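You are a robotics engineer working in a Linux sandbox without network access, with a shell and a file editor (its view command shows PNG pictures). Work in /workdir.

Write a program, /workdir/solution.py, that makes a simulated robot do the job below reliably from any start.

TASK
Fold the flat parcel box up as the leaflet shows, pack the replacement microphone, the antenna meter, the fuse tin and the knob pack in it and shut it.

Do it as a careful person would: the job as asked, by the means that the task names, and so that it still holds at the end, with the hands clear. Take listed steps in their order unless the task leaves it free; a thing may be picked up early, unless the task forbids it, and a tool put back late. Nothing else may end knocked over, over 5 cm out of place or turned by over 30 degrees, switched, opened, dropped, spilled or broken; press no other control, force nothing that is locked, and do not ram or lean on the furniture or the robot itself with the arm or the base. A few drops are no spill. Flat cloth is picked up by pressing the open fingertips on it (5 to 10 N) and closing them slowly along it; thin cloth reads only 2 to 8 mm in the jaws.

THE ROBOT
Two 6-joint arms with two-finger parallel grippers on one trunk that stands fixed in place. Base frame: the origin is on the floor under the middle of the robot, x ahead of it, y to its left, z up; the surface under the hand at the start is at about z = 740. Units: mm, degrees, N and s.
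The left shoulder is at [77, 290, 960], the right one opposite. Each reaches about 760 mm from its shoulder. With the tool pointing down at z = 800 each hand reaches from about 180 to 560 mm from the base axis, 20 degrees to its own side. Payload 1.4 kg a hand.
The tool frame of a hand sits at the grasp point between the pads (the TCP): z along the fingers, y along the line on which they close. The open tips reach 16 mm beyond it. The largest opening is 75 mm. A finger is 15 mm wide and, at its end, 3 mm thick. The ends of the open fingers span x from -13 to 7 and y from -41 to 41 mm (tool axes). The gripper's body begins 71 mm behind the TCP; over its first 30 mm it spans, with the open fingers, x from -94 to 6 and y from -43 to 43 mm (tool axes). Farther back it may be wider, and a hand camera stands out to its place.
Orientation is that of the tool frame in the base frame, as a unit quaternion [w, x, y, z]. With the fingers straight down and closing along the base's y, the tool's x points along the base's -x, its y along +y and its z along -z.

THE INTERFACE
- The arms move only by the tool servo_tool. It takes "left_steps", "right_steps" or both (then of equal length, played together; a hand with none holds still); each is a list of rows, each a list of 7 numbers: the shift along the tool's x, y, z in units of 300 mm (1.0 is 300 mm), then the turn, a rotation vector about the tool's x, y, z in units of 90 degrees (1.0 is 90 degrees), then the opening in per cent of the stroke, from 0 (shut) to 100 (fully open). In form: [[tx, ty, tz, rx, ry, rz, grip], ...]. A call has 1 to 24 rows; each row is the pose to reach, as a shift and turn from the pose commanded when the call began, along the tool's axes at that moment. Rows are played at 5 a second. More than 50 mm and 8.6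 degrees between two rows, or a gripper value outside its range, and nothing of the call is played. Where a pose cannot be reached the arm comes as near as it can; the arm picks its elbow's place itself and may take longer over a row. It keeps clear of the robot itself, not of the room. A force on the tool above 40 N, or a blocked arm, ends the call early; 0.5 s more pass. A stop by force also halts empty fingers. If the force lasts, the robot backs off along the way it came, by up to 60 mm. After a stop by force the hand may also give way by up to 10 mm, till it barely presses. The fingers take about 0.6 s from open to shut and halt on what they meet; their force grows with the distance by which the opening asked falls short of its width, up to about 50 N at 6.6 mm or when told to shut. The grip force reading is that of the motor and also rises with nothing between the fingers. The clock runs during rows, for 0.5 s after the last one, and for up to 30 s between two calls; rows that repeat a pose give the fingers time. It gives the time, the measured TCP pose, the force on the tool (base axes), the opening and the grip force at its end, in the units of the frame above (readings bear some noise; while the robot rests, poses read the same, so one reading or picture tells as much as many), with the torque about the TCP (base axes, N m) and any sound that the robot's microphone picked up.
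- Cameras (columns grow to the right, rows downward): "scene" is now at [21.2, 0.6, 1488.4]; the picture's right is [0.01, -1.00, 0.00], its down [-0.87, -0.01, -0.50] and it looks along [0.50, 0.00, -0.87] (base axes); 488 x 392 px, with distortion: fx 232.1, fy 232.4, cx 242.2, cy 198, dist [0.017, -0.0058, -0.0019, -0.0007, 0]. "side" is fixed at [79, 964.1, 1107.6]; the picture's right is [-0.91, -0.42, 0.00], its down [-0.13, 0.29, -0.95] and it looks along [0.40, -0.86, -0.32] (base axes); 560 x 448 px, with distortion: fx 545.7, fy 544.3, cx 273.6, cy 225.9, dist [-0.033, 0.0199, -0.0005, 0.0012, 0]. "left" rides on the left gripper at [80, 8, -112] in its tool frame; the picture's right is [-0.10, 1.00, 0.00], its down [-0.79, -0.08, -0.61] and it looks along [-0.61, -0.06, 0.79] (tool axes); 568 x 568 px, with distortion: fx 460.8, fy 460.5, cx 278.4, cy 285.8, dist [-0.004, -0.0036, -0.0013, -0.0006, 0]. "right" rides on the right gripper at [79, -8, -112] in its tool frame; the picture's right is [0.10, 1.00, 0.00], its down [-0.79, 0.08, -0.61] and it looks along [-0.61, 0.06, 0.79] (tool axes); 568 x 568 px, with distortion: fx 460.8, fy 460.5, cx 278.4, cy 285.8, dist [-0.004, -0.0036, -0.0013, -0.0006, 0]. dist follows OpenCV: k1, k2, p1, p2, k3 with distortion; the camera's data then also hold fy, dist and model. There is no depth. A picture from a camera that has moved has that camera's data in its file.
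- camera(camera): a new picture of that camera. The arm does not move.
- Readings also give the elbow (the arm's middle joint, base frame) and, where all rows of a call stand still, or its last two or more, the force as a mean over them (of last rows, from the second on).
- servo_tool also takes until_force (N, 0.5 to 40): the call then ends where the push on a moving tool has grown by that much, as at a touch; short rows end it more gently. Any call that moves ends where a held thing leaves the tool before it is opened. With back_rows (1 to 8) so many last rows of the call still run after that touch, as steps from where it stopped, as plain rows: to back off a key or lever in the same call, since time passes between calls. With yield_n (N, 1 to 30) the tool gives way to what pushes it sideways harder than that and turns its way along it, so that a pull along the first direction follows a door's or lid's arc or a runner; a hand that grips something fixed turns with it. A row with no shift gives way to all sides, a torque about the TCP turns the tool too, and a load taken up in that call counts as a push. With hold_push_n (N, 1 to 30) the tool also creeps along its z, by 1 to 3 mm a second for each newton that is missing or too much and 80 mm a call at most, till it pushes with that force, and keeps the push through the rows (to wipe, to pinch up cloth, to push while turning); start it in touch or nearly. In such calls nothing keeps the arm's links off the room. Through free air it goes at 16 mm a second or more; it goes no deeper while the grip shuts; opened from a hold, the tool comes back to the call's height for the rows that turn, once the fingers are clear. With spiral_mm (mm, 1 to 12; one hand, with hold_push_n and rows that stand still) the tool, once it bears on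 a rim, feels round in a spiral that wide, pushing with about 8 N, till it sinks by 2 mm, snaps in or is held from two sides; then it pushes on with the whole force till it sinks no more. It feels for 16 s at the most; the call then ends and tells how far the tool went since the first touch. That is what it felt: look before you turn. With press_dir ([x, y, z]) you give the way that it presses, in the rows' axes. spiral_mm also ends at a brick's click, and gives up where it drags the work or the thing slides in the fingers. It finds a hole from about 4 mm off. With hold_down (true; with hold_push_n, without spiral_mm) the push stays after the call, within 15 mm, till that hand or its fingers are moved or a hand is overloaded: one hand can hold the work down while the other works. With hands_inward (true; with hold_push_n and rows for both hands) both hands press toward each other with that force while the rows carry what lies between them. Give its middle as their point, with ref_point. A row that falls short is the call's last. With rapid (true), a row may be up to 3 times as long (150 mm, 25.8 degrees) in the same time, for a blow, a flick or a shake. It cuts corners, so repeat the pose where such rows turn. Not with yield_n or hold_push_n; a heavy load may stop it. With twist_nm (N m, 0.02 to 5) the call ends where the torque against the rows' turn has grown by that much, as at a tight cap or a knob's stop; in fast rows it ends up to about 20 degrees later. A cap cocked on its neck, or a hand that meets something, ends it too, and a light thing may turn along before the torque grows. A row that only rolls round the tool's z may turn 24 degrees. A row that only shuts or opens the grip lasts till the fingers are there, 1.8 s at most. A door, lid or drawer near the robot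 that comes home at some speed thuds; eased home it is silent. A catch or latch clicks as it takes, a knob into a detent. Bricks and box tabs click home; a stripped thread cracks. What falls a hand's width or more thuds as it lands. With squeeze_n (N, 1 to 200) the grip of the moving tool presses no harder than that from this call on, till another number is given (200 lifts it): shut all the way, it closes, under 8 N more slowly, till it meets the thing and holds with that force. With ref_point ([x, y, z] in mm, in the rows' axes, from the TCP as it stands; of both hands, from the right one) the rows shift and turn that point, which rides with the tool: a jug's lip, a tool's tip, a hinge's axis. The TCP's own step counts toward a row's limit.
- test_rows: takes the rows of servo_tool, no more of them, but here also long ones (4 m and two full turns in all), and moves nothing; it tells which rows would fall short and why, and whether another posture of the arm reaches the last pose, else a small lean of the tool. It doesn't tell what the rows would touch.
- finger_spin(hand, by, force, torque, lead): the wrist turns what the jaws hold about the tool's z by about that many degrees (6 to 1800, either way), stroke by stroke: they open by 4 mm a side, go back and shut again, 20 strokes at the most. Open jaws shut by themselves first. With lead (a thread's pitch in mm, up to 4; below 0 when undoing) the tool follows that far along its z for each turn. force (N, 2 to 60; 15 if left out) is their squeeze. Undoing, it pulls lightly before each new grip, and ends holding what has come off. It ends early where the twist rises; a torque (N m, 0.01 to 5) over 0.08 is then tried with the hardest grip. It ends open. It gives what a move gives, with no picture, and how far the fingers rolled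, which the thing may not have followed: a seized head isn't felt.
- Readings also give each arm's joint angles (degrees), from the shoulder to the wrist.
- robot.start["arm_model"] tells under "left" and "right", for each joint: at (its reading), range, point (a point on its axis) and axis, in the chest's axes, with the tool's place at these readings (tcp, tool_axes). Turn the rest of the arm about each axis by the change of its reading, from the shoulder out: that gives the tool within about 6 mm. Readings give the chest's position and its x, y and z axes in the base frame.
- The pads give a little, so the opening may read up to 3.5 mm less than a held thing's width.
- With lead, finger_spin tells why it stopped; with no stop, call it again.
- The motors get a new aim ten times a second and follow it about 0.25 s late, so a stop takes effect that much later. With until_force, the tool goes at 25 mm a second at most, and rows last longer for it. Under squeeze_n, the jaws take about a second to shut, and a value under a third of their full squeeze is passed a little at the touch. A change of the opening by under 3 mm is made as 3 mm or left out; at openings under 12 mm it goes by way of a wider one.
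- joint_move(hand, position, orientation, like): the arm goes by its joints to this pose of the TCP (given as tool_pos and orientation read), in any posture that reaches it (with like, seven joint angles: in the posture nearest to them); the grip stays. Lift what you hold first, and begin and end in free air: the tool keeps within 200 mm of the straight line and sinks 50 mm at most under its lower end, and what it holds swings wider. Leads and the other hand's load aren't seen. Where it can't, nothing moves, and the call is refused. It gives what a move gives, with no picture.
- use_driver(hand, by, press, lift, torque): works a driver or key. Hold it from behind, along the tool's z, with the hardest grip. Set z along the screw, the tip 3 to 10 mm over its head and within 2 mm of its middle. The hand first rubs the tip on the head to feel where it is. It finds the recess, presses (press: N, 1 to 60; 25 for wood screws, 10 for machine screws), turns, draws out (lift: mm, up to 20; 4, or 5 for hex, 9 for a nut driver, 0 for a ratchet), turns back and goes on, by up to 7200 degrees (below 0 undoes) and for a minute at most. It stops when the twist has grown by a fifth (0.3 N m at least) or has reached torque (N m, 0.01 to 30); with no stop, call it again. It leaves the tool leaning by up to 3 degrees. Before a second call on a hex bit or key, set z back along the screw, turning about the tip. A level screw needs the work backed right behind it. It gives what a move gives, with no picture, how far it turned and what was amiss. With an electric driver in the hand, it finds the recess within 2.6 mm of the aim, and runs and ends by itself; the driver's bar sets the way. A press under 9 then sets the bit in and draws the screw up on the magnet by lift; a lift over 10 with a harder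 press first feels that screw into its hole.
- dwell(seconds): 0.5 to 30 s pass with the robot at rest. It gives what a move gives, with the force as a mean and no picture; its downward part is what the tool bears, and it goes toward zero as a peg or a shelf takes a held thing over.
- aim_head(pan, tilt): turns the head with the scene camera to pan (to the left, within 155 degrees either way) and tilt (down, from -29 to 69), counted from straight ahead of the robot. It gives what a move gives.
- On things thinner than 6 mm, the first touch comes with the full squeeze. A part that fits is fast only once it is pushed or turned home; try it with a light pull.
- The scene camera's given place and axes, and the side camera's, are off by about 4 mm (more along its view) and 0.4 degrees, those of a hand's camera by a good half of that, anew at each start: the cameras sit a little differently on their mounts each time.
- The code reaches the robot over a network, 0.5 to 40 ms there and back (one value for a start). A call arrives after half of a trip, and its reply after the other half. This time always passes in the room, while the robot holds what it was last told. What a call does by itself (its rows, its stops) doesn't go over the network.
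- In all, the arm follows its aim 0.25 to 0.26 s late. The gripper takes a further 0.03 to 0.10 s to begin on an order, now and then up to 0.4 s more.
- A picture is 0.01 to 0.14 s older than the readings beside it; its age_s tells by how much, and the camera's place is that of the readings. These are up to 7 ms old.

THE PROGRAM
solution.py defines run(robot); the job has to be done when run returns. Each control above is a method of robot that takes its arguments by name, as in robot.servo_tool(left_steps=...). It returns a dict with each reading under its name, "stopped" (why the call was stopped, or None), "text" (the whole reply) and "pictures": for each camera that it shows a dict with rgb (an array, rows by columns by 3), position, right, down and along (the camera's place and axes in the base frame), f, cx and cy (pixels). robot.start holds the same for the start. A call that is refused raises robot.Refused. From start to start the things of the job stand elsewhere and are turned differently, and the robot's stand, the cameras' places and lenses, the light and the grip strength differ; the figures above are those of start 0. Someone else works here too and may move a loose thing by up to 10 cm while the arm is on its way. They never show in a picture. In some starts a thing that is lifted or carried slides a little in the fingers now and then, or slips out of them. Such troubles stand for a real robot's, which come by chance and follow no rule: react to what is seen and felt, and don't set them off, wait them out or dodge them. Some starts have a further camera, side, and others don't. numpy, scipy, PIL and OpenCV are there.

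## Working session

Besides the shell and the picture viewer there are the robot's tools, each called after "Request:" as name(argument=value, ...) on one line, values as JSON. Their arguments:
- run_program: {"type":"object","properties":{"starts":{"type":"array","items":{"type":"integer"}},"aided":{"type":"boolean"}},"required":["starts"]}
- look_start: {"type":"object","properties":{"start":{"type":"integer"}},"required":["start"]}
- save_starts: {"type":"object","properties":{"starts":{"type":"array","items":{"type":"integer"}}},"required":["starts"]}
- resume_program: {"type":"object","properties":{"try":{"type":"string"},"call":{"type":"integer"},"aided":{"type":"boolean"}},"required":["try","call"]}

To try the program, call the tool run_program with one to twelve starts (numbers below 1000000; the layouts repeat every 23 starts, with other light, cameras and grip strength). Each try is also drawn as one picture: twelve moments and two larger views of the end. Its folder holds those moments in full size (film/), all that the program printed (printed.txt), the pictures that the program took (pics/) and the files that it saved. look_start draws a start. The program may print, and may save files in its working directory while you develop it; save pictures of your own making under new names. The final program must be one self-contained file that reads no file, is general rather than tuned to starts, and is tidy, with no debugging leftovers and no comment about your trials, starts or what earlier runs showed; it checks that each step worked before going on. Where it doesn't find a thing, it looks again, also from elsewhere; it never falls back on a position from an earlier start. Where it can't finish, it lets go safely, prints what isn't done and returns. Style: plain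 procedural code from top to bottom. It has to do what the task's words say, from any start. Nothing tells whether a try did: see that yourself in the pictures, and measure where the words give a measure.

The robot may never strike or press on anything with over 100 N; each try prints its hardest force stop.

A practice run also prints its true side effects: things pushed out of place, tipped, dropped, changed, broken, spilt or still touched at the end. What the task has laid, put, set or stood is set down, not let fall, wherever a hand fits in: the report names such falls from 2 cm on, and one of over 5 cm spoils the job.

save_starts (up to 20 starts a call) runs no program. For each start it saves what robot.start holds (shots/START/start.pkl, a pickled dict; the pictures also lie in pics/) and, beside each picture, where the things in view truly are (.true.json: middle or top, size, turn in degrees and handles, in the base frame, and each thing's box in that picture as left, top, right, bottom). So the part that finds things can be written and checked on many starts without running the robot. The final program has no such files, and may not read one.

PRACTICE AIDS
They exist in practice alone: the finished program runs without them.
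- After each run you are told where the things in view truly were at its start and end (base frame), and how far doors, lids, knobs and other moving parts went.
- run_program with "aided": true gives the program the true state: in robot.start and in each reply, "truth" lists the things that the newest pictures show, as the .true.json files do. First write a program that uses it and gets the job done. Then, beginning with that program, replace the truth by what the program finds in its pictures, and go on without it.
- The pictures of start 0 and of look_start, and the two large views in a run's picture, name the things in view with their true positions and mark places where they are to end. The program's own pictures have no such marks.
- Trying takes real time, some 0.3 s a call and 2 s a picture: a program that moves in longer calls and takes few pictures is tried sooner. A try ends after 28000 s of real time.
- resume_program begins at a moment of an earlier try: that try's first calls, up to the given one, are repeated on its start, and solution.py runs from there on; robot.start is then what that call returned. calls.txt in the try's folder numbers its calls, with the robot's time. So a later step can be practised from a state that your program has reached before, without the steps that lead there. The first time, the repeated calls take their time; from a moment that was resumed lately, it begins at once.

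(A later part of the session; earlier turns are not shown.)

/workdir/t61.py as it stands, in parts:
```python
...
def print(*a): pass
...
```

Request:
resume_program(try="069_start243", call=133, aided=false)

```text
start 243: the program ran to its end; ended at 1706 s after 1001 calls; force stops 0; side effects: none; picture: runs/070_start243/film.png
truly, at the start (base frame, mm): flat parcel box middle [429.0, 348.0, 741.0], turned 17.0 degrees; replacement microphone middle [309.0, 97.0, 752.0], turned 22.0 degrees; flat parcel box inside top [429.0, 350.0, 743.0], turned 17.0 degrees; antenna meter middle [335.0, -125.0, 751.0], turned -153.0 degrees; fuse tin middle [335.0, -30.0, 749.0], turned 6.0 degrees; knob pack middle [446.0, -101.0, 750.0], turned 20.0 degrees; flat parcel box left front ear middle [337.0, 211.0, 741.0], turned to -0.0 degrees (shut 90.0, open 0.0); flat parcel box left side middle [307.0, 312.0, 741.0], turned to 0.0 degrees (shut 90.0, open 0.0); flat parcel box front wall middle [460.0, 243.0, 741.0], turned to -0.0 degrees (shut 90.0, open 0.0); flat parcel box left back ear middle [277.0, 413.0, 741.0], turned to 0.0 degrees (shut 90.0, open 0.0); flat parcel box wall top middle [470.0, 211.0, 741.0], turned to -0.0 degrees (shut 90.0, open 0.0); flat parcel box inner wall middle [479.0, 179.0, 741.0], turned to -0.0 degrees (shut 90.0, open 0.0); flat parcel box back wall middle [398.0, 454.0, 741.0], turned to -0.0 degrees (shut 90.0, open 0.0); flat parcel box left lid wing middle [256.0, 524.0, 741.0], turned to 0.0 degrees (shut 90.0, open 0.0); flat parcel box right front ear middle [581.0, 284.0, 741.0], turned to -0.0 degrees (shut 90.0, open 0.0); flat parcel box right side middle [551.0, 385.0, 741.0], turned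 to -0.0 degrees (shut 90.0, open 0.0)
truly, at the end (base frame, mm): flat parcel box middle [388.0, 68.0, 741.0], turned 5.0 degrees; replacement microphone middle [354.0, 42.0, 755.0], turned -84.0 degrees; flat parcel box inside top [388.0, 69.0, 743.0], turned 5.0 degrees; antenna meter middle [429.0, 101.0, 754.0], turned 95.0 degrees; fuse tin middle [341.0, 94.0, 752.0], turned -84.0 degrees; knob pack middle [438.0, 49.0, 753.0], turned 95.0 degrees; flat parcel box left back ear middle [314.0, 137.0, 772.0], turned to 89.5 degrees (shut 90.0, open 0.0); flat parcel box back wall middle [381.0, 147.0, 772.0], turned to 88.8 degrees (shut 90.0, open 0.0); flat parcel box right back ear middle [448.0, 149.0, 772.0], turned to 89.5 degrees (shut 90.0, open 0.0); flat parcel box left lid wing middle [296.0, 63.0, 778.0], turned to 89.2 degrees (shut 90.0, open 0.0); flat parcel box lid middle [387.0, 74.0, 801.0], turned to 92.3 degrees (shut 90.0, open 0.0); flat parcel box left side middle [291.0, 59.0, 772.0], turned to 89.4 degrees (shut 90.0, open 0.0)
truly, parts that move: flat parcel box left front ear turns from 90 (shut) to 0 (open) degrees: -0 at the start, -20.1 to 151.5 on the way, 89.6 at the end; flat parcel box left side turns from 90 (shut) to 0 (open) degrees: 0 at the start, 0 to 145.2 on the way, 89.4 at the end; flat parcel box front wall turns from 90 (shut) to 0 (open) degrees: -0 at the start, -1.6 to 90.6 on the way, 89.6 at the end; flat parcel box left back ear turns from 90 (shut) to 0 (open) degrees: 0 at the start, -20.3 to 151.3 on the way, 89.5 at the end; flat parcel box wall top turns from 90 (shut) to 0 (open) degrees: -0 at the start, -0.7 to 105.8 on the way, 83.3 at the end; flat parcel box inner wall turns from 90 (shut) to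 0 (open) degrees: -0 at the start, -0.7 to 112.7 on the way, 96 at the end; flat parcel box back wall turns from 90 (shut) to 0 (open) degrees: -0 at the start, -1.8 to 90.1 on the way, 88.8 at the end; flat parcel box left lid wing turns from 90 (shut) to 0 (open) degrees: 0 at the start, 0 to 154.5 on the way, 89.2 at the end
```

View /workdir/runs/070_start243/film.png

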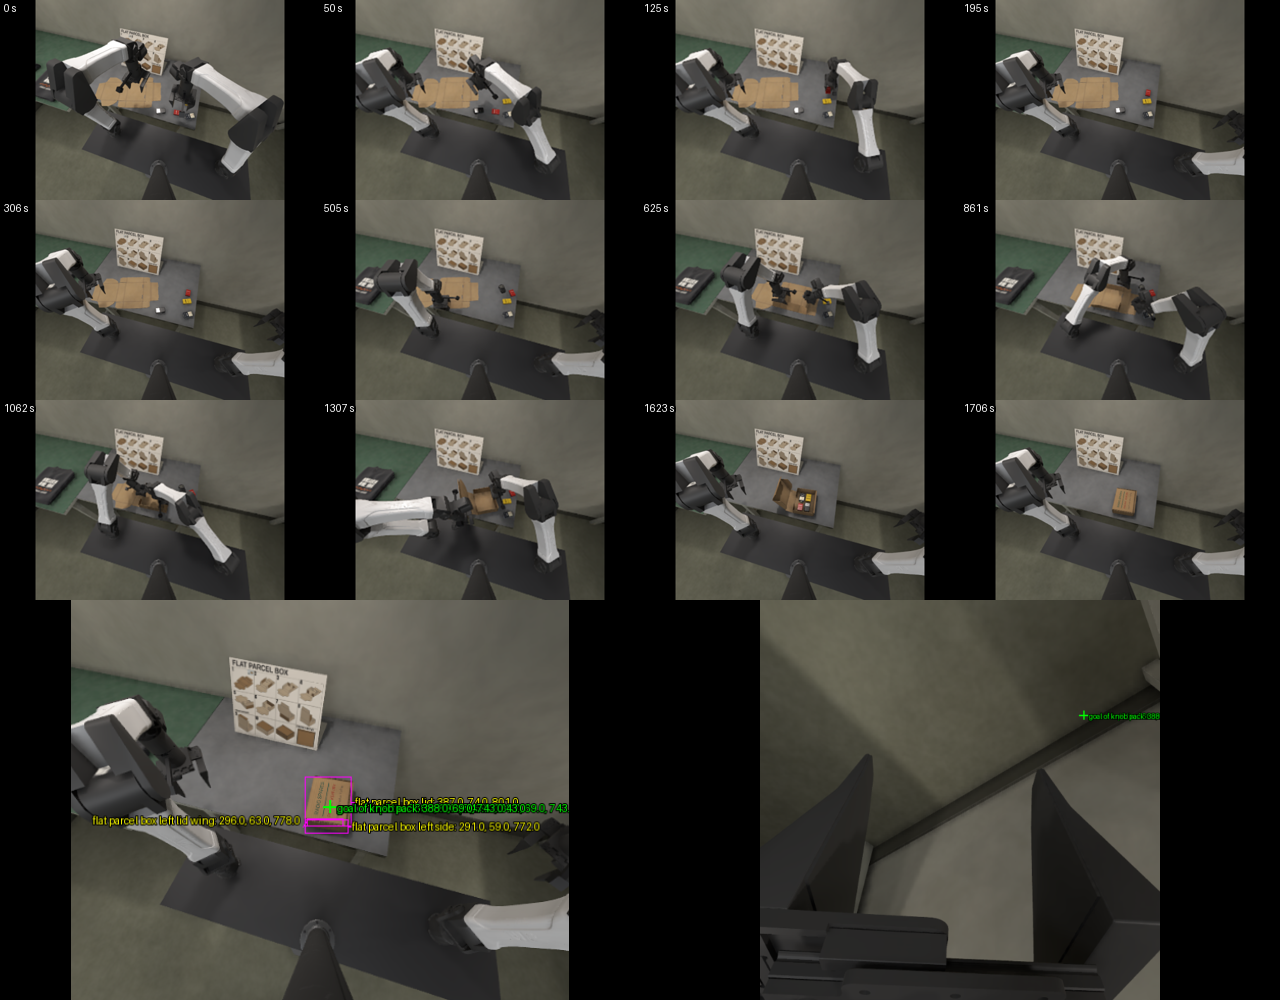

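```bash
cd /workdir && cat runs/070_start243/printed.txt; mkdir -p old/src_2040 && cp src/*.py old/src_2040/ && cp final.py old/final_2040.py; python -c "
used=set(list(range(26))+[31,32,33,34,36,37,38]+list(range(40,54))+[55,62,69]+list(range(100,140))+list(range(230,253))+[313])
for s in range(400,424): print(s,s%23,end='; ')
"
```

```text
400 9; 401 10; 402 11; 403 12; 404 13; 405 14; 406 15; 407 16; 408 17; 409 18; 410 19; 411 20; 412 21; 413 22; 414 0; 415 1; 416 2; 417 3; 418 4; 419 5; 420 6; 421 7; 422 8; 423 9; 
```

Request:
run_program(starts=[404,427,400,402,406,408,410,412,414,416,418,421], aided=false)

```text
start 404: the program ran to its end; ended at 1500 s after 1009 calls; force stops 0; side effects: none; picture: runs/071_start404/film.png
truly, at the start (base frame, mm): flat parcel box middle [429.0, 348.0, 741.0], turned 17.0 degrees; replacement microphone middle [309.0, 97.0, 752.0], turned 22.0 degrees; flat parcel box inside top [429.0, 350.0, 743.0], turned 17.0 degrees; antenna meter middle [335.0, -125.0, 751.0], turned -153.0 degrees; fuse tin middle [335.0, -30.0, 749.0], turned 6.0 degrees; knob pack middle [446.0, -101.0, 750.0], turned 20.0 degrees; flat parcel box left side middle [307.0, 312.0, 741.0], turned to 0.0 degrees (shut 90.0, open 0.0); flat parcel box left front ear middle [337.0, 211.0, 741.0], turned to -0.0 degrees (shut 90.0, open 0.0); flat parcel box left back ear middle [277.0, 413.0, 741.0], turned to 0.0 degrees (shut 90.0, open 0.0); flat parcel box front wall middle [460.0, 243.0, 741.0], turned to -0.0 degrees (shut 90.0, open 0.0); flat parcel box wall top middle [470.0, 211.0, 741.0], turned to -0.0 degrees (shut 90.0, open 0.0); flat parcel box back wall middle [398.0, 454.0, 741.0], turned to -0.0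 degrees (shut 90.0, open 0.0); flat parcel box inner wall middle [479.0, 179.0, 741.0], turned to -0.0 degrees (shut 90.0, open 0.0); flat parcel box left lid wing middle [256.0, 524.0, 741.0], turned to 0.0 degrees (shut 90.0, open 0.0); flat parcel box right side middle [551.0, 385.0, 741.0], turned to -0.0 degrees (shut 90.0, open 0.0); flat parcel box right front ear middle [581.0, 284.0, 741.0], turned to -0.0 degrees (shut 90.0, open 0.0)
truly, at the end (base frame, mm): flat parcel box middle [394.0, 71.0, 741.0], turned 5.0 degrees; replacement microphone middle [354.0, 45.0, 755.0], turned -84.0 degrees; flat parcel box inside top [393.0, 72.0, 743.0], turned 5.0 degrees; antenna meter middle [430.0, 106.0, 754.0], turned 95.0 degrees; fuse tin middle [341.0, 104.0, 752.0], turned -86.0 degrees; knob pack middle [448.0, 55.0, 753.0], turned 95.0 degrees; flat parcel box left back ear middle [320.0, 140.0, 772.0], turned to 89.7 degrees (shut 90.0, open 0.0); flat parcel box back wall middle [386.0, 151.0, 772.0], turned to 88.0 degrees (shut 90.0, open 0.0); flat parcel box right back ear middle [454.0, 152.0, 772.0], turned to 89.7 degrees (shut 90.0, open 0.0); flat parcel box left lid wing middle [301.0, 66.0, 778.0], turned to 89.1 degrees (shut 90.0, open 0.0); flat parcel box lid middle [393.0, 78.0, 801.0], turned to 92.9 degrees (shut 90.0, open 0.0)
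truly, parts that move: flat parcel box left side turns from 90 (shut) to 0 (open) degrees: 0 at the start, 0 to 144.4 on the way, 89.4 at the end; flat parcel box left front ear turns from 90 (shut) to 0 (open) degrees: -0 at the start, -18 to 150.6 on the way, 89.6 at the end; flat parcel box left back ear turns from 90 (shut) to 0 (open) degrees: 0 at the start, -18.2 to 151.4 on the way, 89.7 at the end; flat parcel box front wall turns from 90 (shut) to 0 (open) degrees: -0 at the start, -1.4 to 90.6 on the way, 89.6 at the end; flat parcel box wall top turns from 90 (shut) to 0 (open) degrees: -0 at the start, -0.6 to 102 on the way, 84.8 at the end; flat parcel box back wall turns from 90 (shut) to 0 (open) degrees: -0 at the start, -1.8 to 89.2 on the way, 88 at the end; flat parcel box inner wall turns from 90 (shut) to 0 (open) degrees: -0 at the start, -0.7 to 109 on the way, 94.5 at the end; flat parcel box left lid wing turns from 90 (shut) to 0 (open) degrees: 0 at the start, 0 to 154.2 on the way, 89.1 at the end

start 427: the program ran to its end; ended at 1516 s after 1018 calls; force stops 1, the hardest at 40 N; side effects: none; picture: runs/071_start427/film.png
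truly, at the start (base frame, mm): flat parcel box middle [429.0, 348.0, 741.0], turned 17.0 degrees; replacement microphone middle [309.0, 97.0, 752.0], turned 22.0 degrees; flat parcel box inside top [429.0, 350.0, 743.0], turned 17.0 degrees; antenna meter middle [335.0, -125.0, 751.0], turned -153.0 degrees; fuse tin middle [335.0, -30.0, 749.0], turned 6.0 degrees; knob pack middle [446.0, -101.0, 750.0], turned 20.0 degrees; flat parcel box left side middle [307.0, 312.0, 741.0], turned to 0.0 degrees (shut 90.0, open 0.0); flat parcel box left front ear middle [337.0, 211.0, 741.0], turned to -0.0 degrees (shut 90.0, open 0.0); flat parcel box left back ear middle [277.0, 413.0, 741.0], turned to 0.0 degrees (shut 90.0, open 0.0); flat parcel box front wall middle [460.0, 243.0, 741.0], turned to -0.0 degrees (shut 90.0, open 0.0); flat parcel box wall top middle [470.0, 211.0, 741.0], turned to -0.0 degrees (shut 90.0, open 0.0); flat parcel box back wall middle [398.0, 454.0, 741.0], turned to -0.0 degrees (shut 90.0, open 0.0); flat parcel box inner wall middle [479.0, 179.0, 741.0], turned to -0.0 degrees (shut 90.0, open 0.0); flat parcel box left lid wing middle [256.0, 524.0, 741.0], turned to 0.0 degrees (shut 90.0, open 0.0); flat parcel box right side middle [551.0, 385.0, 741.0], turned to -0.0 degrees (shut 90.0, open 0.0); flat parcel box lid middle [368.0, 554.0, 741.0], turned to 0.0 degrees (shut 90.0, open 0.0)
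truly, at the end (base frame, mm): flat parcel box middle [393.0, 65.0, 741.0], turned 4.0 degrees; replacement microphone middle [353.0, 40.0, 755.0], turned -86.0 degrees; flat parcel box inside top [393.0, 67.0, 743.0], turned 4.0 degrees; antenna meter middle [424.0, 101.0, 754.0], turned 95.0 degrees; fuse tin middle [333.0, 98.0, 752.0], turned -86.0 degrees; knob pack middle [438.0, 44.0, 753.0], turned 95.0 degrees; flat parcel box left back ear middle [320.0, 136.0, 772.0], turned to 89.6 degrees (shut 90.0, open 0.0); flat parcel box back wall middle [387.0, 144.0, 772.0], turned to 89.9 degrees (shut 90.0, open 0.0); flat parcel box right back ear middle [454.0, 146.0, 772.0], turned to 89.6 degrees (shut 90.0, open 0.0); flat parcel box left lid wing middle [300.0, 59.0, 780.0], turned to 88.2 degrees (shut 90.0, open 0.0); flat parcel box lid middle [392.0, 70.0, 803.0], turned to 89.9 degrees (shut 90.0, open 0.0); flat parcel box left side middle [296.0, 58.0, 772.0], turned to 89.2 degrees (shut 90.0, open 0.0)
truly, parts that move: flat parcel box left side turns from 90 (shut) to 0 (open) degrees: 0 at the start, 0 to 143.8 on the way, 89.2 at the end; flat parcel box left front ear turns from 90 (shut) to 0 (open) degrees: -0 at the start, -16.7 to 151.8 on the way, 89.6 at the end; flat parcel box left back ear turns from 90 (shut) to 0 (open) degrees: 0 at the start, -16.9 to 151.6 on the way, 89.6 at the end; flat parcel box front wall turns from 90 (shut) to 0 (open) degrees: -0 at the start, -0.8 to 90.7 on the way, 89.5 at the end; flat parcel box wall top turns from 90 (shut) to 0 (open) degrees: -0 at the start, -0.2 to 98.3 on the way, 86.6 at the end; flat parcel box back wall turns from 90 (shut) to 0 (open) degrees: -0 at the start, -1.8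 to 90.4 on the way, 89.9 at the end; flat parcel box inner wall turns from 90 (shut) to 0 (open) degrees: -0 at the start, -0.3 to 112.1 on the way, 92.8 at the end; flat parcel box left lid wing turns from 90 (shut) to 0 (open) degrees: 0 at the start, -0.5 to 152.9 on the way, 88.2 at the end

start 400: the program ran to its end; ended at 1367 s after 887 calls; force stops 1, the hardest at 40 N; side effects: none; picture: runs/071_start400/film.png
truly, at the start (base frame, mm): flat parcel box middle [395.0, 96.0, 741.0], turned 1.0 degrees; replacement microphone middle [210.0, -207.0, 752.0], turned -85.0 degrees; flat parcel box inside top [395.0, 98.0, 743.0], turned 1.0 degrees; antenna meter middle [361.0, -182.0, 751.0], turned -97.0 degrees; fuse tin middle [390.0, -312.0, 749.0], turned -36.0 degrees; knob pack middle [468.0, -173.0, 750.0], turned 159.0 degrees; flat parcel box left front ear middle [270.0, -12.0, 741.0], turned to -0.0 degrees (shut 90.0, open 0.0); flat parcel box left side middle [268.0, 93.0, 741.0], turned to 0.0 degrees (shut 90.0, open 0.0); flat parcel box front wall middle [398.0, -14.0, 741.0], turned to -0.0 degrees (shut 90.0, open 0.0); flat parcel box wall top middle [398.0, -48.0, 741.0], turned to -0.0 degrees (shut 90.0, open 0.0); flat parcel box inner wall middle [399.0, -81.0, 741.0], turned to -0.0 degrees (shut 90.0, open 0.0); flat parcel box left back ear middle [265.0, 198.0, 741.0], turned to 0.0 degrees (shut 90.0, open 0.0); flat parcel box back wall middle [392.0, 206.0, 741.0], turned to -0.0 degrees (shut 90.0, open 0.0); flat parcel box right front ear middle [524.0, -6.0, 741.0], turned to -0.0 degrees (shut 90.0, open 0.0); flat parcel box right side middle [522.0, 99.0, 741.0], turned to -0.0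 degrees (shut 90.0, open 0.0); flat parcel box left lid wing middle [275.0, 311.0, 741.0], turned to 0.0 degrees (shut 90.0, open 0.0)
truly, at the end (base frame, mm): flat parcel box middle [391.0, 67.0, 741.0], turned 5.0 degrees; replacement microphone middle [356.0, 40.0, 755.0], turned -83.0 degrees; flat parcel box inside top [391.0, 69.0, 743.0], turned 5.0 degrees; antenna meter middle [425.0, 101.0, 754.0], turned -86.0 degrees; fuse tin middle [337.0, 95.0, 752.0], turned -85.0 degrees; knob pack middle [438.0, 45.0, 753.0], turned 95.0 degrees; flat parcel box left back ear middle [318.0, 137.0, 772.0], turned to 89.6 degrees (shut 90.0, open 0.0); flat parcel box back wall middle [385.0, 146.0, 772.0], turned to 89.7 degrees (shut 90.0, open 0.0); flat parcel box right back ear middle [452.0, 148.0, 772.0], turned to 89.6 degrees (shut 90.0, open 0.0); flat parcel box left lid wing middle [299.0, 62.0, 778.0], turned to 88.3 degrees (shut 90.0, open 0.0); flat parcel box left side middle [295.0, 59.0, 772.0], turned to 89.4 degrees (shut 90.0, open 0.0); flat parcel box lid middle [391.0, 73.0, 801.0], turned to 91.5 degrees (shut 90.0, open 0.0)
truly, parts that move: flat parcel box left front ear turns from 90 (shut) to 0 (open) degrees: -0 at the start, -15.1 to 151.8 on the way, 89.6 at the end; flat parcel box left side turns from 90 (shut) to 0 (open) degrees: 0 at the start, 0 to 143.4 on the way, 89.4 at the end; flat parcel box front wall turns from 90 (shut) to 0 (open) degrees: -0 at the start, -2 to 90.7 on the way, 89.6 at the end; flat parcel box wall top turns from 90 (shut) to 0 (open) degrees: -0 at the start, -0.2 to 100.1 on the way, 82.6 at the end; flat parcel box inner wall turns from 90 (shut) to 0 (open) degrees: -0 at the start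, -0.1 to 109.8 on the way, 96.7 at the end; flat parcel box left back ear turns from 90 (shut) to 0 (open) degrees: 0 at the start, -15.4 to 150.7 on the way, 89.6 at the end; flat parcel box back wall turns from 90 (shut) to 0 (open) degrees: -0 at the start, -1.3 to 90.3 on the way, 89.7 at the end; flat parcel box right front ear turns from 90 (shut) to 0 (open) degrees: -0 at the start, -17.8 to 151.1 on the way, 89.6 at the end

start 402: the program ran to its end; ended at 1427 s after 963 calls; force stops 0; side effects: none; picture: runs/071_start402/film.png
truly, at the start (base frame, mm): flat parcel box middle [356.0, 226.0, 741.0], turned 2.0 degrees; replacement microphone middle [261.0, -28.0, 752.0], turned 133.0 degrees; flat parcel box inside top [356.0, 228.0, 743.0], turned 2.0 degrees; antenna meter middle [286.0, -146.0, 751.0], turned -143.0 degrees; fuse tin middle [421.0, -62.0, 749.0], turned 86.0 degrees; knob pack middle [507.0, -36.0, 750.0], turned -170.0 degrees; flat parcel box inner wall middle [362.0, 49.0, 741.0], turned to -0.0 degrees (shut 90.0, open 0.0); flat parcel box wall top middle [361.0, 82.0, 741.0], turned to -0.0 degrees (shut 90.0, open 0.0); flat parcel box left side middle [229.0, 222.0, 741.0], turned to 0.0 degrees (shut 90.0, open 0.0); flat parcel box left front ear middle [233.0, 117.0, 741.0], turned to -0.0 degrees (shut 90.0, open 0.0); flat parcel box front wall middle [360.0, 116.0, 741.0], turned to -0.0 degrees (shut 90.0, open 0.0); flat parcel box left back ear middle [226.0, 327.0, 741.0], turned to 0.0 degrees (shut 90.0, open 0.0); flat parcel box back wall middle [353.0, 336.0, 741.0], turned to -0.0 degrees (shut 90.0, open 0.0); flat parcel box right front ear middle [486.0, 125.0, 741.0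], turned to -0.0 degrees (shut 90.0, open 0.0); flat parcel box right side middle [483.0, 230.0, 741.0], turned to -0.0 degrees (shut 90.0, open 0.0); flat parcel box right back ear middle [480.0, 335.0, 741.0], turned to 0.0 degrees (shut 90.0, open 0.0)
truly, at the end (base frame, mm): flat parcel box middle [387.0, 66.0, 741.0], turned 4.0 degrees; replacement microphone middle [347.0, 43.0, 755.0], turned 94.0 degrees; flat parcel box inside top [387.0, 68.0, 743.0], turned 4.0 degrees; antenna meter middle [422.0, 99.0, 754.0], turned 95.0 degrees; fuse tin middle [333.0, 98.0, 752.0], turned 95.0 degrees; knob pack middle [435.0, 45.0, 753.0], turned 95.0 degrees; flat parcel box left back ear middle [314.0, 137.0, 772.0], turned to 89.7 degrees (shut 90.0, open 0.0); flat parcel box back wall middle [381.0, 146.0, 772.0], turned to 88.0 degrees (shut 90.0, open 0.0); flat parcel box right back ear middle [448.0, 147.0, 772.0], turned to 89.7 degrees (shut 90.0, open 0.0); flat parcel box left lid wing middle [294.0, 63.0, 778.0], turned to 88.3 degrees (shut 90.0, open 0.0); flat parcel box lid middle [386.0, 73.0, 801.0], turned to 93.2 degrees (shut 90.0, open 0.0); flat parcel box left side middle [290.0, 59.0, 772.0], turned to 89.5 degrees (shut 90.0, open 0.0)
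truly, parts that move: flat parcel box inner wall turns from 90 (shut) to 0 (open) degrees: -0 at the start, -1.3 to 109.1 on the way, 94 at the end; flat parcel box wall top turns from 90 (shut) to 0 (open) degrees: -0 at the start, -0.8 to 103.2 on the way, 85.3 at the end; flat parcel box left side turns from 90 (shut) to 0 (open) degrees: 0 at the start, 0 to 144.7 on the way, 89.5 at the end; flat parcel box left front ear turns from 90 (shut) to 0 (open) degrees: -0 at the start, -18.9 to 151.1 on the way, 89.6 at the end; flat parcel box front wall turns from 90 (shut) to 0 (open) degrees: -0 at the start, -1.4 to 90.6 on the way, 89.6 at the end; flat parcel box left back ear turns from 90 (shut) to 0 (open) degrees: 0 at the start, -19.1 to 151.2 on the way, 89.7 at the end; flat parcel box back wall turns from 90 (shut) to 0 (open) degrees: -0 at the start, -1.6 to 90.3 on the way, 88 at the end; flat parcel box right front ear turns from 90 (shut) to 0 (open) degrees: -0 at the start, -20 to 150.7 on the way, 89.6 at the end

start 406: the program ran to its end; ended at 1622 s after 1110 calls; force stops 0; side effects: none; picture: runs/071_start406/film.png
truly, at the start (base frame, mm): flat parcel box middle [435.0, 202.0, 741.0], turned 20.0 degrees; replacement microphone middle [411.0, -46.0, 752.0], turned -102.0 degrees; flat parcel box inside top [435.0, 203.0, 743.0], turned 20.0 degrees; antenna meter middle [361.0, -134.0, 751.0], turned 118.0 degrees; fuse tin middle [625.0, 14.0, 749.0], turned -126.0 degrees; knob pack middle [484.0, -162.0, 750.0], turned -65.0 degrees; flat parcel box left side middle [316.0, 157.0, 741.0], turned to 0.0 degrees (shut 90.0, open 0.0); flat parcel box left back ear middle [280.0, 256.0, 741.0],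 turned to 0.0 degrees (shut 90.0, open 0.0); flat parcel box left front ear middle [353.0, 59.0, 741.0], turned to -0.0 degrees (shut 90.0, open 0.0); flat parcel box back wall middle [397.0, 304.0, 741.0], turned to -0.0 degrees (shut 90.0, open 0.0); flat parcel box left lid wing middle [251.0, 366.0, 741.0], turned to 0.0 degrees (shut 90.0, open 0.0); flat parcel box front wall middle [473.0, 99.0, 741.0], turned to -0.0 degrees (shut 90.0, open 0.0); flat parcel box wall top middle [485.0, 67.0, 741.0], turned to -0.0 degrees (shut 90.0, open 0.0); flat parcel box lid middle [361.0, 403.0, 741.0], turned to -0.0 degrees (shut 90.0, open 0.0); flat parcel box inner wall middle [497.0, 35.0, 741.0], turned to -0.0 degrees (shut 90.0, open 0.0); flat parcel box right side middle [554.0, 246.0, 741.0], turned to -0.0 degrees (shut 90.0, open 0.0)
truly, at the end (base frame, mm): flat parcel box middle [415.0, 64.0, 741.0], turned 9.0 degrees; replacement microphone middle [377.0, 35.0, 755.0], turned -79.0 degrees; flat parcel box inside top [414.0, 66.0, 743.0], turned 9.0 degrees; antenna meter middle [439.0, 98.0, 754.0], turned 101.0 degrees; fuse tin middle [355.0, 92.0, 752.0], turned -80.0 degrees; knob pack middle [460.0, 47.0, 753.0], turned -81.0 degrees; flat parcel box left back ear middle [337.0, 129.0, 772.0], turned to 89.6 degrees (shut 90.0, open 0.0); flat parcel box back wall middle [403.0, 142.0, 772.0], turned to 89.9 degrees (shut 90.0, open 0.0); flat parcel box right back ear middle [470.0, 149.0, 772.0], turned to 89.6 degrees (shut 90.0, open 0.0)
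truly, parts that move: flat parcel box left side turns from 90 (shut) to 0 (open) degrees: 0 at the start, 0 to 143.6 on the way, 89.2 at the end; flat parcel box left back ear turns from 90 (shut) to 0 (open) degrees: 0 at the start, -16.3 to 151.3 on the way, 89.6 at the end; flat parcel box left front ear turns from 90 (shut) to 0 (open) degrees: -0 at the start, -16 to 151.4 on the way, 89.6 at the end; flat parcel box back wall turns from 90 (shut) to 0 (open) degrees: -0 at the start, -1.9 to 90.4 on the way, 89.9 at the end; flat parcel box left lid wing turns from 90 (shut) to 0 (open) degrees: 0 at the start, -0.4 to 153 on the way, 88.2 at the end; flat parcel box front wall turns from 90 (shut) to 0 (open) degrees: -0 at the start, -2.6 to 90.7 on the way, 89.6 at the end; flat parcel box wall top turns from 90 (shut) to 0 (open) degrees: -0 at the start, -1 to 102.5 on the way, 83.9 at the end; flat parcel box lid turns from 90 (shut) to 0 (open) degrees: -0 at the start, -0.3 to 90 on the way, 90 at the end

start 408: the program ran to its end; ended at 1431 s after 936 calls; force stops 0; side effects: none; picture: runs/071_start408/film.png
truly, at the start (base frame, mm): flat parcel box middle [408.0, 230.0, 741.0], turned -30.0 degrees; replacement microphone middle [465.0, -121.0, 752.0], turned -152.0 degrees; flat parcel box inside top [408.0, 232.0, 743.0], turned -30.0 degrees; antenna meter middle [296.0, -94.0, 751.0], turned -171.0 degrees; fuse tin middle [469.0, -14.0, 749.0], turned 136.0 degrees; knob pack middle [585.0, -35.0, 750.0], turned 68.0 degrees; flat parcel box left side middle [298.0, 294.0, 741.0], turned to -0.0 degrees (shut 90.0, open 0.0); flat parcel box front wall middle [352.0, 135.0, 741.0], turned to -0.0 degrees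 (shut 90.0, open 0.0); flat parcel box left front ear middle [245.0, 203.0, 741.0], turned to -0.0 degrees (shut 90.0, open 0.0); flat parcel box wall top middle [335.0, 106.0, 741.0], turned to -0.0 degrees (shut 90.0, open 0.0); flat parcel box back wall middle [463.0, 325.0, 741.0], turned to -0.0 degrees (shut 90.0, open 0.0); flat parcel box left back ear middle [351.0, 385.0, 741.0], turned to 0.0 degrees (shut 90.0, open 0.0); flat parcel box inner wall middle [318.0, 77.0, 741.0], turned to -0.0 degrees (shut 90.0, open 0.0); flat parcel box right side middle [517.0, 166.0, 741.0], turned to -0.0 degrees (shut 90.0, open 0.0); flat parcel box right front ear middle [464.0, 75.0, 741.0], turned to -0.0 degrees (shut 90.0, open 0.0); flat parcel box right back ear middle [570.0, 257.0, 741.0], turned to 0.0 degrees (shut 90.0, open 0.0)
truly, at the end (base frame, mm): flat parcel box middle [393.0, 65.0, 741.0], turned 5.0 degrees; replacement microphone middle [356.0, 43.0, 755.0], turned 95.0 degrees; flat parcel box inside top [393.0, 67.0, 743.0], turned 5.0 degrees; antenna meter middle [422.0, 100.0, 754.0], turned 95.0 degrees; fuse tin middle [337.0, 93.0, 752.0], turned 96.0 degrees; knob pack middle [441.0, 43.0, 753.0], turned 95.0 degrees; flat parcel box left back ear middle [319.0, 135.0, 772.0], turned to 89.6 degrees (shut 90.0, open 0.0); flat parcel box back wall middle [386.0, 144.0, 772.0], turned to 89.8 degrees (shut 90.0, open 0.0); flat parcel box right back ear middle [454.0, 147.0, 772.0], turned to 89.6 degrees (shut 90.0, open 0.0); flat parcel box left lid wing middle [301.0, 59.0, 781.0], turned to 88.8 degrees (shut 90.0, open 0.0); flat parcel box lid middle [393.0, 71.0, 804.0], turned to 89.1 degrees (shut 90.0, open 0.0); flat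 parcel box left side middle [296.0, 57.0, 772.0], turned to 89.2 degrees (shut 90.0, open 0.0)
truly, parts that move: flat parcel box left side turns from 90 (shut) to 0 (open) degrees: -0 at the start, -0 to 143.5 on the way, 89.2 at the end; flat parcel box front wall turns from 90 (shut) to 0 (open) degrees: -0 at the start, -1.2 to 90.7 on the way, 89.6 at the end; flat parcel box left front ear turns from 90 (shut) to 0 (open) degrees: -0 at the start, -15.8 to 152.2 on the way, 89.6 at the end; flat parcel box wall top turns from 90 (shut) to 0 (open) degrees: -0 at the start, -0.3 to 106.7 on the way, 82 at the end; flat parcel box back wall turns from 90 (shut) to 0 (open) degrees: -0 at the start, -1.6 to 90.4 on the way, 89.8 at the end; flat parcel box left back ear turns from 90 (shut) to 0 (open) degrees: 0 at the start, -16.1 to 151.6 on the way, 89.6 at the end; flat parcel box inner wall turns from 90 (shut) to 0 (open) degrees: -0 at the start, -0 to 109.5 on the way, 97.3 at the end; flat parcel box right side turns from 90 (shut) to 0 (open) degrees: -0 at the start, -0 to 144.6 on the way, 88.8 at the end

start 410: the program ran to its end; ended at 1470 s after 955 calls; force stops 1, the hardest at 41 N; side effects: none; picture: runs/071_start410/film.png
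truly, at the start (base frame, mm): flat parcel box middle [337.0, 122.0, 741.0], turned -5.0 degrees; replacement microphone middle [326.0, -179.0, 752.0], turned 104.0 degrees; flat parcel box inside top [337.0, 124.0, 743.0], turned -5.0 degrees; antenna meter middle [265.0, -308.0, 751.0], turned -165.0 degrees; fuse tin middle [443.0, -199.0, 749.0], turned 58.0 degrees; knob pack middle [375.0, -291.0, 750.0], turned 132.0 degrees; flat parcel box front wall middle [328.0, 13.0, 741.0], turned to -0.0 degrees (shut 90.0, open 0.0); flat parcel box wall top middle [325.0, -21.0, 741.0], turned to -0.0 degrees (shut 90.0, open 0.0); flat parcel box left front ear middle [202.0, 27.0, 741.0], turned to -0.0 degrees (shut 90.0, open 0.0); flat parcel box inner wall middle [322.0, -54.0, 741.0], turned to -0.0 degrees (shut 90.0, open 0.0); flat parcel box left side middle [210.0, 132.0, 741.0], turned to 0.0 degrees (shut 90.0, open 0.0); flat parcel box right front ear middle [455.0, 7.0, 741.0], turned to -0.0 degrees (shut 90.0, open 0.0); flat parcel box right side middle [463.0, 112.0, 741.0], turned to -0.0 degrees (shut 90.0, open 0.0); flat parcel box back wall middle [345.0, 232.0, 741.0], turned to -0.0 degrees (shut 90.0, open 0.0); flat parcel box left back ear middle [218.0, 237.0, 741.0], turned to 0.0 degrees (shut 90.0, open 0.0); flat parcel box right back ear middle [472.0, 217.0, 741.0], turned to 0.0 degrees (shut 90.0, open 0.0)
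truly, at the end (base frame, mm): flat parcel box middle [391.0, 71.0, 741.0], turned 5.0 degrees; replacement microphone middle [353.0, 47.0, 755.0], turned 95.0 degrees; flat parcel box inside top [391.0, 72.0, 743.0], turned 5.0 degrees; antenna meter middle [432.0, 109.0, 754.0], turned -85.0 degrees; fuse tin middle [343.0, 99.0, 752.0], turned 94.0 degrees; knob pack middle [439.0, 51.0, 753.0], turned 96.0 degrees; flat parcel box left back ear middle [318.0, 141.0, 772.0], turned to 89.6 degrees (shut 90.0, open 0.0); flat parcel box back wall middle [385.0, 150.0, 772.0], turned to 88.0 degrees (shut 90.0, open 0.0); flat parcel box right back ear middle [452.0, 152.0, 772.0], turned to 89.6 degrees (shut 90.0, open 0.0); flat parcel box left lid wing middle [299.0, 67.0, 778.0], turned to 88.4 degrees (shut 90.0, open 0.0); flat parcel box lid middle [391.0, 78.0, 801.0], turned to 93.0 degrees (shut 90.0, open 0.0); flat parcel box left side middle [295.0, 63.0, 772.0], turned to 89.4 degrees (shut 90.0, open 0.0)
truly, parts that move: flat parcel box front wall turns from 90 (shut) to 0 (open) degrees: -0 at the start, -1.7 to 90.7 on the way, 89.6 at the end; flat parcel box wall top turns from 90 (shut) to 0 (open) degrees: -0 at the start, -0.2 to 105.7 on the way, 84.9 at the end; flat parcel box left front ear turns from 90 (shut) to 0 (open) degrees: -0 at the start, -14 to 151.9 on the way, 89.6 at the end; flat parcel box inner wall turns from 90 (shut) to 0 (open) degrees: -0 at the start, -0 to 108.5 on the way, 94.4 at the end; flat parcel box left side turns from 90 (shut) to 0 (open) degrees: 0 at the start, 0 to 142.9 on the way, 89.4 at the end; flat parcel box right front ear turns from 90 (shut) to 0 (open) degrees: -0 at the start, -14.2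 to 151.4 on the way, 89.6 at the end; flat parcel box right side turns from 90 (shut) to 0 (open) degrees: -0 at the start, -0 to 143 on the way, 88.9 at the end; flat parcel box back wall turns from 90 (shut) to 0 (open) degrees: -0 at the start, -1.7 to 90.4 on the way, 88 at the end

start 412: the program ran to its end; ended at 1450 s after 960 calls; force stops 0; side effects: none; picture: runs/071_start412/film.png
truly, at the start (base frame, mm): flat parcel box middle [363.0, 289.0, 741.0], turned 24.0 degrees; replacement microphone middle [476.0, -76.0, 752.0], turned -19.0 degrees; flat parcel box inside top [363.0, 290.0, 743.0], turned 24.0 degrees; antenna meter middle [313.0, -100.0, 751.0], turned -84.0 degrees; fuse tin middle [411.0, 14.0, 749.0], turned -178.0 degrees; knob pack middle [494.0, -179.0, 750.0], turned -142.0 degrees; flat parcel box left front ear middle [291.0, 140.0, 741.0], turned to -0.0 degrees (shut 90.0, open 0.0); flat parcel box left side middle [248.0, 236.0, 741.0], turned to 0.0 degrees (shut 90.0, open 0.0); flat parcel box front wall middle [409.0, 189.0, 741.0], turned to -0.0 degrees (shut 90.0, open 0.0); flat parcel box wall top middle [423.0, 158.0, 741.0], turned to -0.0 degrees (shut 90.0, open 0.0); flat parcel box inner wall middle [437.0, 128.0, 741.0], turned to -0.0 degrees (shut 90.0, open 0.0); flat parcel box left back ear middle [204.0, 332.0, 741.0], turned to 0.0 degrees (shut 90.0, open 0.0); flat parcel box back wall middle [318.0, 389.0, 741.0], turned to -0.0 degrees (shut 90.0, open 0.0); flat parcel box right front ear middle [523.0, 245.0, 741.0], turned to -0.0 degrees (shut 90.0, open 0.0); flat parcel box right side middle [479.0, 341.0, 741.0], turned to -0.0 degrees (shut 90.0, open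 0.0); flat parcel box left lid wing middle [168.0, 439.0, 741.0], turned to 0.0 degrees (shut 90.0, open 0.0)
truly, at the end (base frame, mm): flat parcel box middle [389.0, 72.0, 741.0], turned 5.0 degrees; replacement microphone middle [355.0, 47.0, 755.0], turned -85.0 degrees; flat parcel box inside top [389.0, 74.0, 743.0], turned 5.0 degrees; antenna meter middle [431.0, 110.0, 754.0], turned -84.0 degrees; fuse tin middle [340.0, 102.0, 752.0], turned 95.0 degrees; knob pack middle [443.0, 51.0, 753.0], turned -86.0 degrees; flat parcel box left back ear middle [315.0, 142.0, 772.0], turned to 89.6 degrees (shut 90.0, open 0.0); flat parcel box back wall middle [382.0, 151.0, 772.0], turned to 90.0 degrees (shut 90.0, open 0.0); flat parcel box right back ear middle [450.0, 153.0, 772.0], turned to 89.6 degrees (shut 90.0, open 0.0); flat parcel box left lid wing middle [297.0, 66.0, 778.0], turned to 88.8 degrees (shut 90.0, open 0.0); flat parcel box lid middle [388.0, 77.0, 801.0], turned to 91.0 degrees (shut 90.0, open 0.0); flat parcel box left side middle [292.0, 64.0, 772.0], turned to 89.3 degrees (shut 90.0, open 0.0)
truly, parts that move: flat parcel box left front ear turns from 90 (shut) to 0 (open) degrees: -0 at the start, -16.4 to 152.3 on the way, 89.6 at the end; flat parcel box left side turns from 90 (shut) to 0 (open) degrees: 0 at the start, 0 to 143.7 on the way, 89.3 at the end; flat parcel box front wall turns from 90 (shut) to 0 (open) degrees: -0 at the start, -1.5 to 90.6 on the way, 89.6 at the end; flat parcel box wall top turns from 90 (shut) to 0 (open) degrees: -0 at the start, -1.4 to 97.3 on the way, 83.2 at the end; flat parcel box inner wall turns from 90 (shut) to 0 (open) degrees: -0 at the start, -1.3 to 109.7 on the way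, 96.1 at the end; flat parcel box left back ear turns from 90 (shut) to 0 (open) degrees: 0 at the start, -16.6 to 151.8 on the way, 89.6 at the end; flat parcel box back wall turns from 90 (shut) to 0 (open) degrees: -0 at the start, -1.6 to 90.4 on the way, 90 at the end; flat parcel box right front ear turns from 90 (shut) to 0 (open) degrees: -0 at the start, -16.8 to 151.1 on the way, 89.6 at the end

start 414: the program ran to its end; ended at 1476 s after 972 calls; force stops 0; side effects: none; picture: runs/071_start414/film.png
truly, at the start (base frame, mm): flat parcel box middle [438.0, 183.0, 741.0], turned 30.0 degrees; replacement microphone middle [305.0, -108.0, 752.0], turned 149.0 degrees; flat parcel box inside top [437.0, 184.0, 743.0], turned 30.0 degrees; antenna meter middle [409.0, -63.0, 751.0], turned -72.0 degrees; fuse tin middle [589.0, -46.0, 749.0], turned -28.0 degrees; knob pack middle [613.0, -221.0, 750.0], turned -177.0 degrees; flat parcel box left side middle [328.0, 119.0, 741.0], turned to 0.0 degrees (shut 90.0, open 0.0); flat parcel box left back ear middle [275.0, 210.0, 741.0], turned to 0.0 degrees (shut 90.0, open 0.0); flat parcel box back wall middle [383.0, 278.0, 741.0], turned to -0.0 degrees (shut 90.0, open 0.0); flat parcel box left front ear middle [381.0, 28.0, 741.0], turned to -0.0 degrees (shut 90.0, open 0.0); flat parcel box front wall middle [493.0, 88.0, 741.0], turned to -0.0 degrees (shut 90.0, open 0.0); flat parcel box left lid wing middle [229.0, 313.0, 741.0], turned to 0.0 degrees (shut 90.0, open 0.0); flat parcel box wall top middle [510.0, 58.0, 741.0], turned to -0.0 degrees (shut 90.0, open 0.0); flat parcel box lid middle [331.0, 368.0, 741.0], turned to -0.0 degrees (shut 90.0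, open 0.0); flat parcel box right side middle [548.0, 246.0, 741.0], turned to -0.0 degrees (shut 90.0, open 0.0); flat parcel box right back ear middle [495.0, 337.0, 741.0], turned to 0.0 degrees (shut 90.0, open 0.0)
truly, at the end (base frame, mm): flat parcel box middle [401.0, 71.0, 741.0], turned 5.0 degrees; replacement microphone middle [367.0, 46.0, 755.0], turned 95.0 degrees; flat parcel box inside top [401.0, 73.0, 743.0], turned 5.0 degrees; antenna meter middle [436.0, 104.0, 754.0], turned -85.0 degrees; fuse tin middle [346.0, 102.0, 752.0], turned -84.0 degrees; knob pack middle [448.0, 53.0, 753.0], turned -84.0 degrees; flat parcel box left back ear middle [328.0, 141.0, 772.0], turned to 89.6 degrees (shut 90.0, open 0.0); flat parcel box back wall middle [394.0, 150.0, 772.0], turned to 89.7 degrees (shut 90.0, open 0.0); flat parcel box right back ear middle [462.0, 153.0, 772.0], turned to 89.6 degrees (shut 90.0, open 0.0); flat parcel box left lid wing middle [309.0, 64.0, 779.0], turned to 88.2 degrees (shut 90.0, open 0.0); flat parcel box lid middle [401.0, 76.0, 803.0], turned to 90.1 degrees (shut 90.0, open 0.0); flat parcel box left side middle [305.0, 62.0, 772.0], turned to 89.2 degrees (shut 90.0, open 0.0)
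truly, parts that move: flat parcel box left side turns from 90 (shut) to 0 (open) degrees: 0 at the start, 0 to 143.9 on the way, 89.2 at the end; flat parcel box left back ear turns from 90 (shut) to 0 (open) degrees: 0 at the start, -17.1 to 151.3 on the way, 89.6 at the end; flat parcel box back wall turns from 90 (shut) to 0 (open) degrees: -0 at the start, -1.8 to 90.4 on the way, 89.7 at the end; flat parcel box left front ear turns from 90 (shut) to 0 (open) degrees: -0 at the start, -16.9 to 151.8 on the way, 89.6 at the end; flat parcel box front wall turns from 90 (shut) to 0 (open) degrees: -0 at the start, -1.9 to 90.6 on the way, 89.6 at the end; flat parcel box left lid wing turns from 90 (shut) to 0 (open) degrees: 0 at the start, -0.3 to 152.9 on the way, 88.2 at the end; flat parcel box wall top turns from 90 (shut) to 0 (open) degrees: -0 at the start, -0.4 to 106.8 on the way, 85.2 at the end; flat parcel box lid turns from 90 (shut) to 0 (open) degrees: -0 at the start, -0.3 to 90.1 on the way, 90.1 at the end

start 416: the program ran to its end; ended at 1363 s after 878 calls; force stops 0; side effects: none; picture: runs/071_start416/film.png
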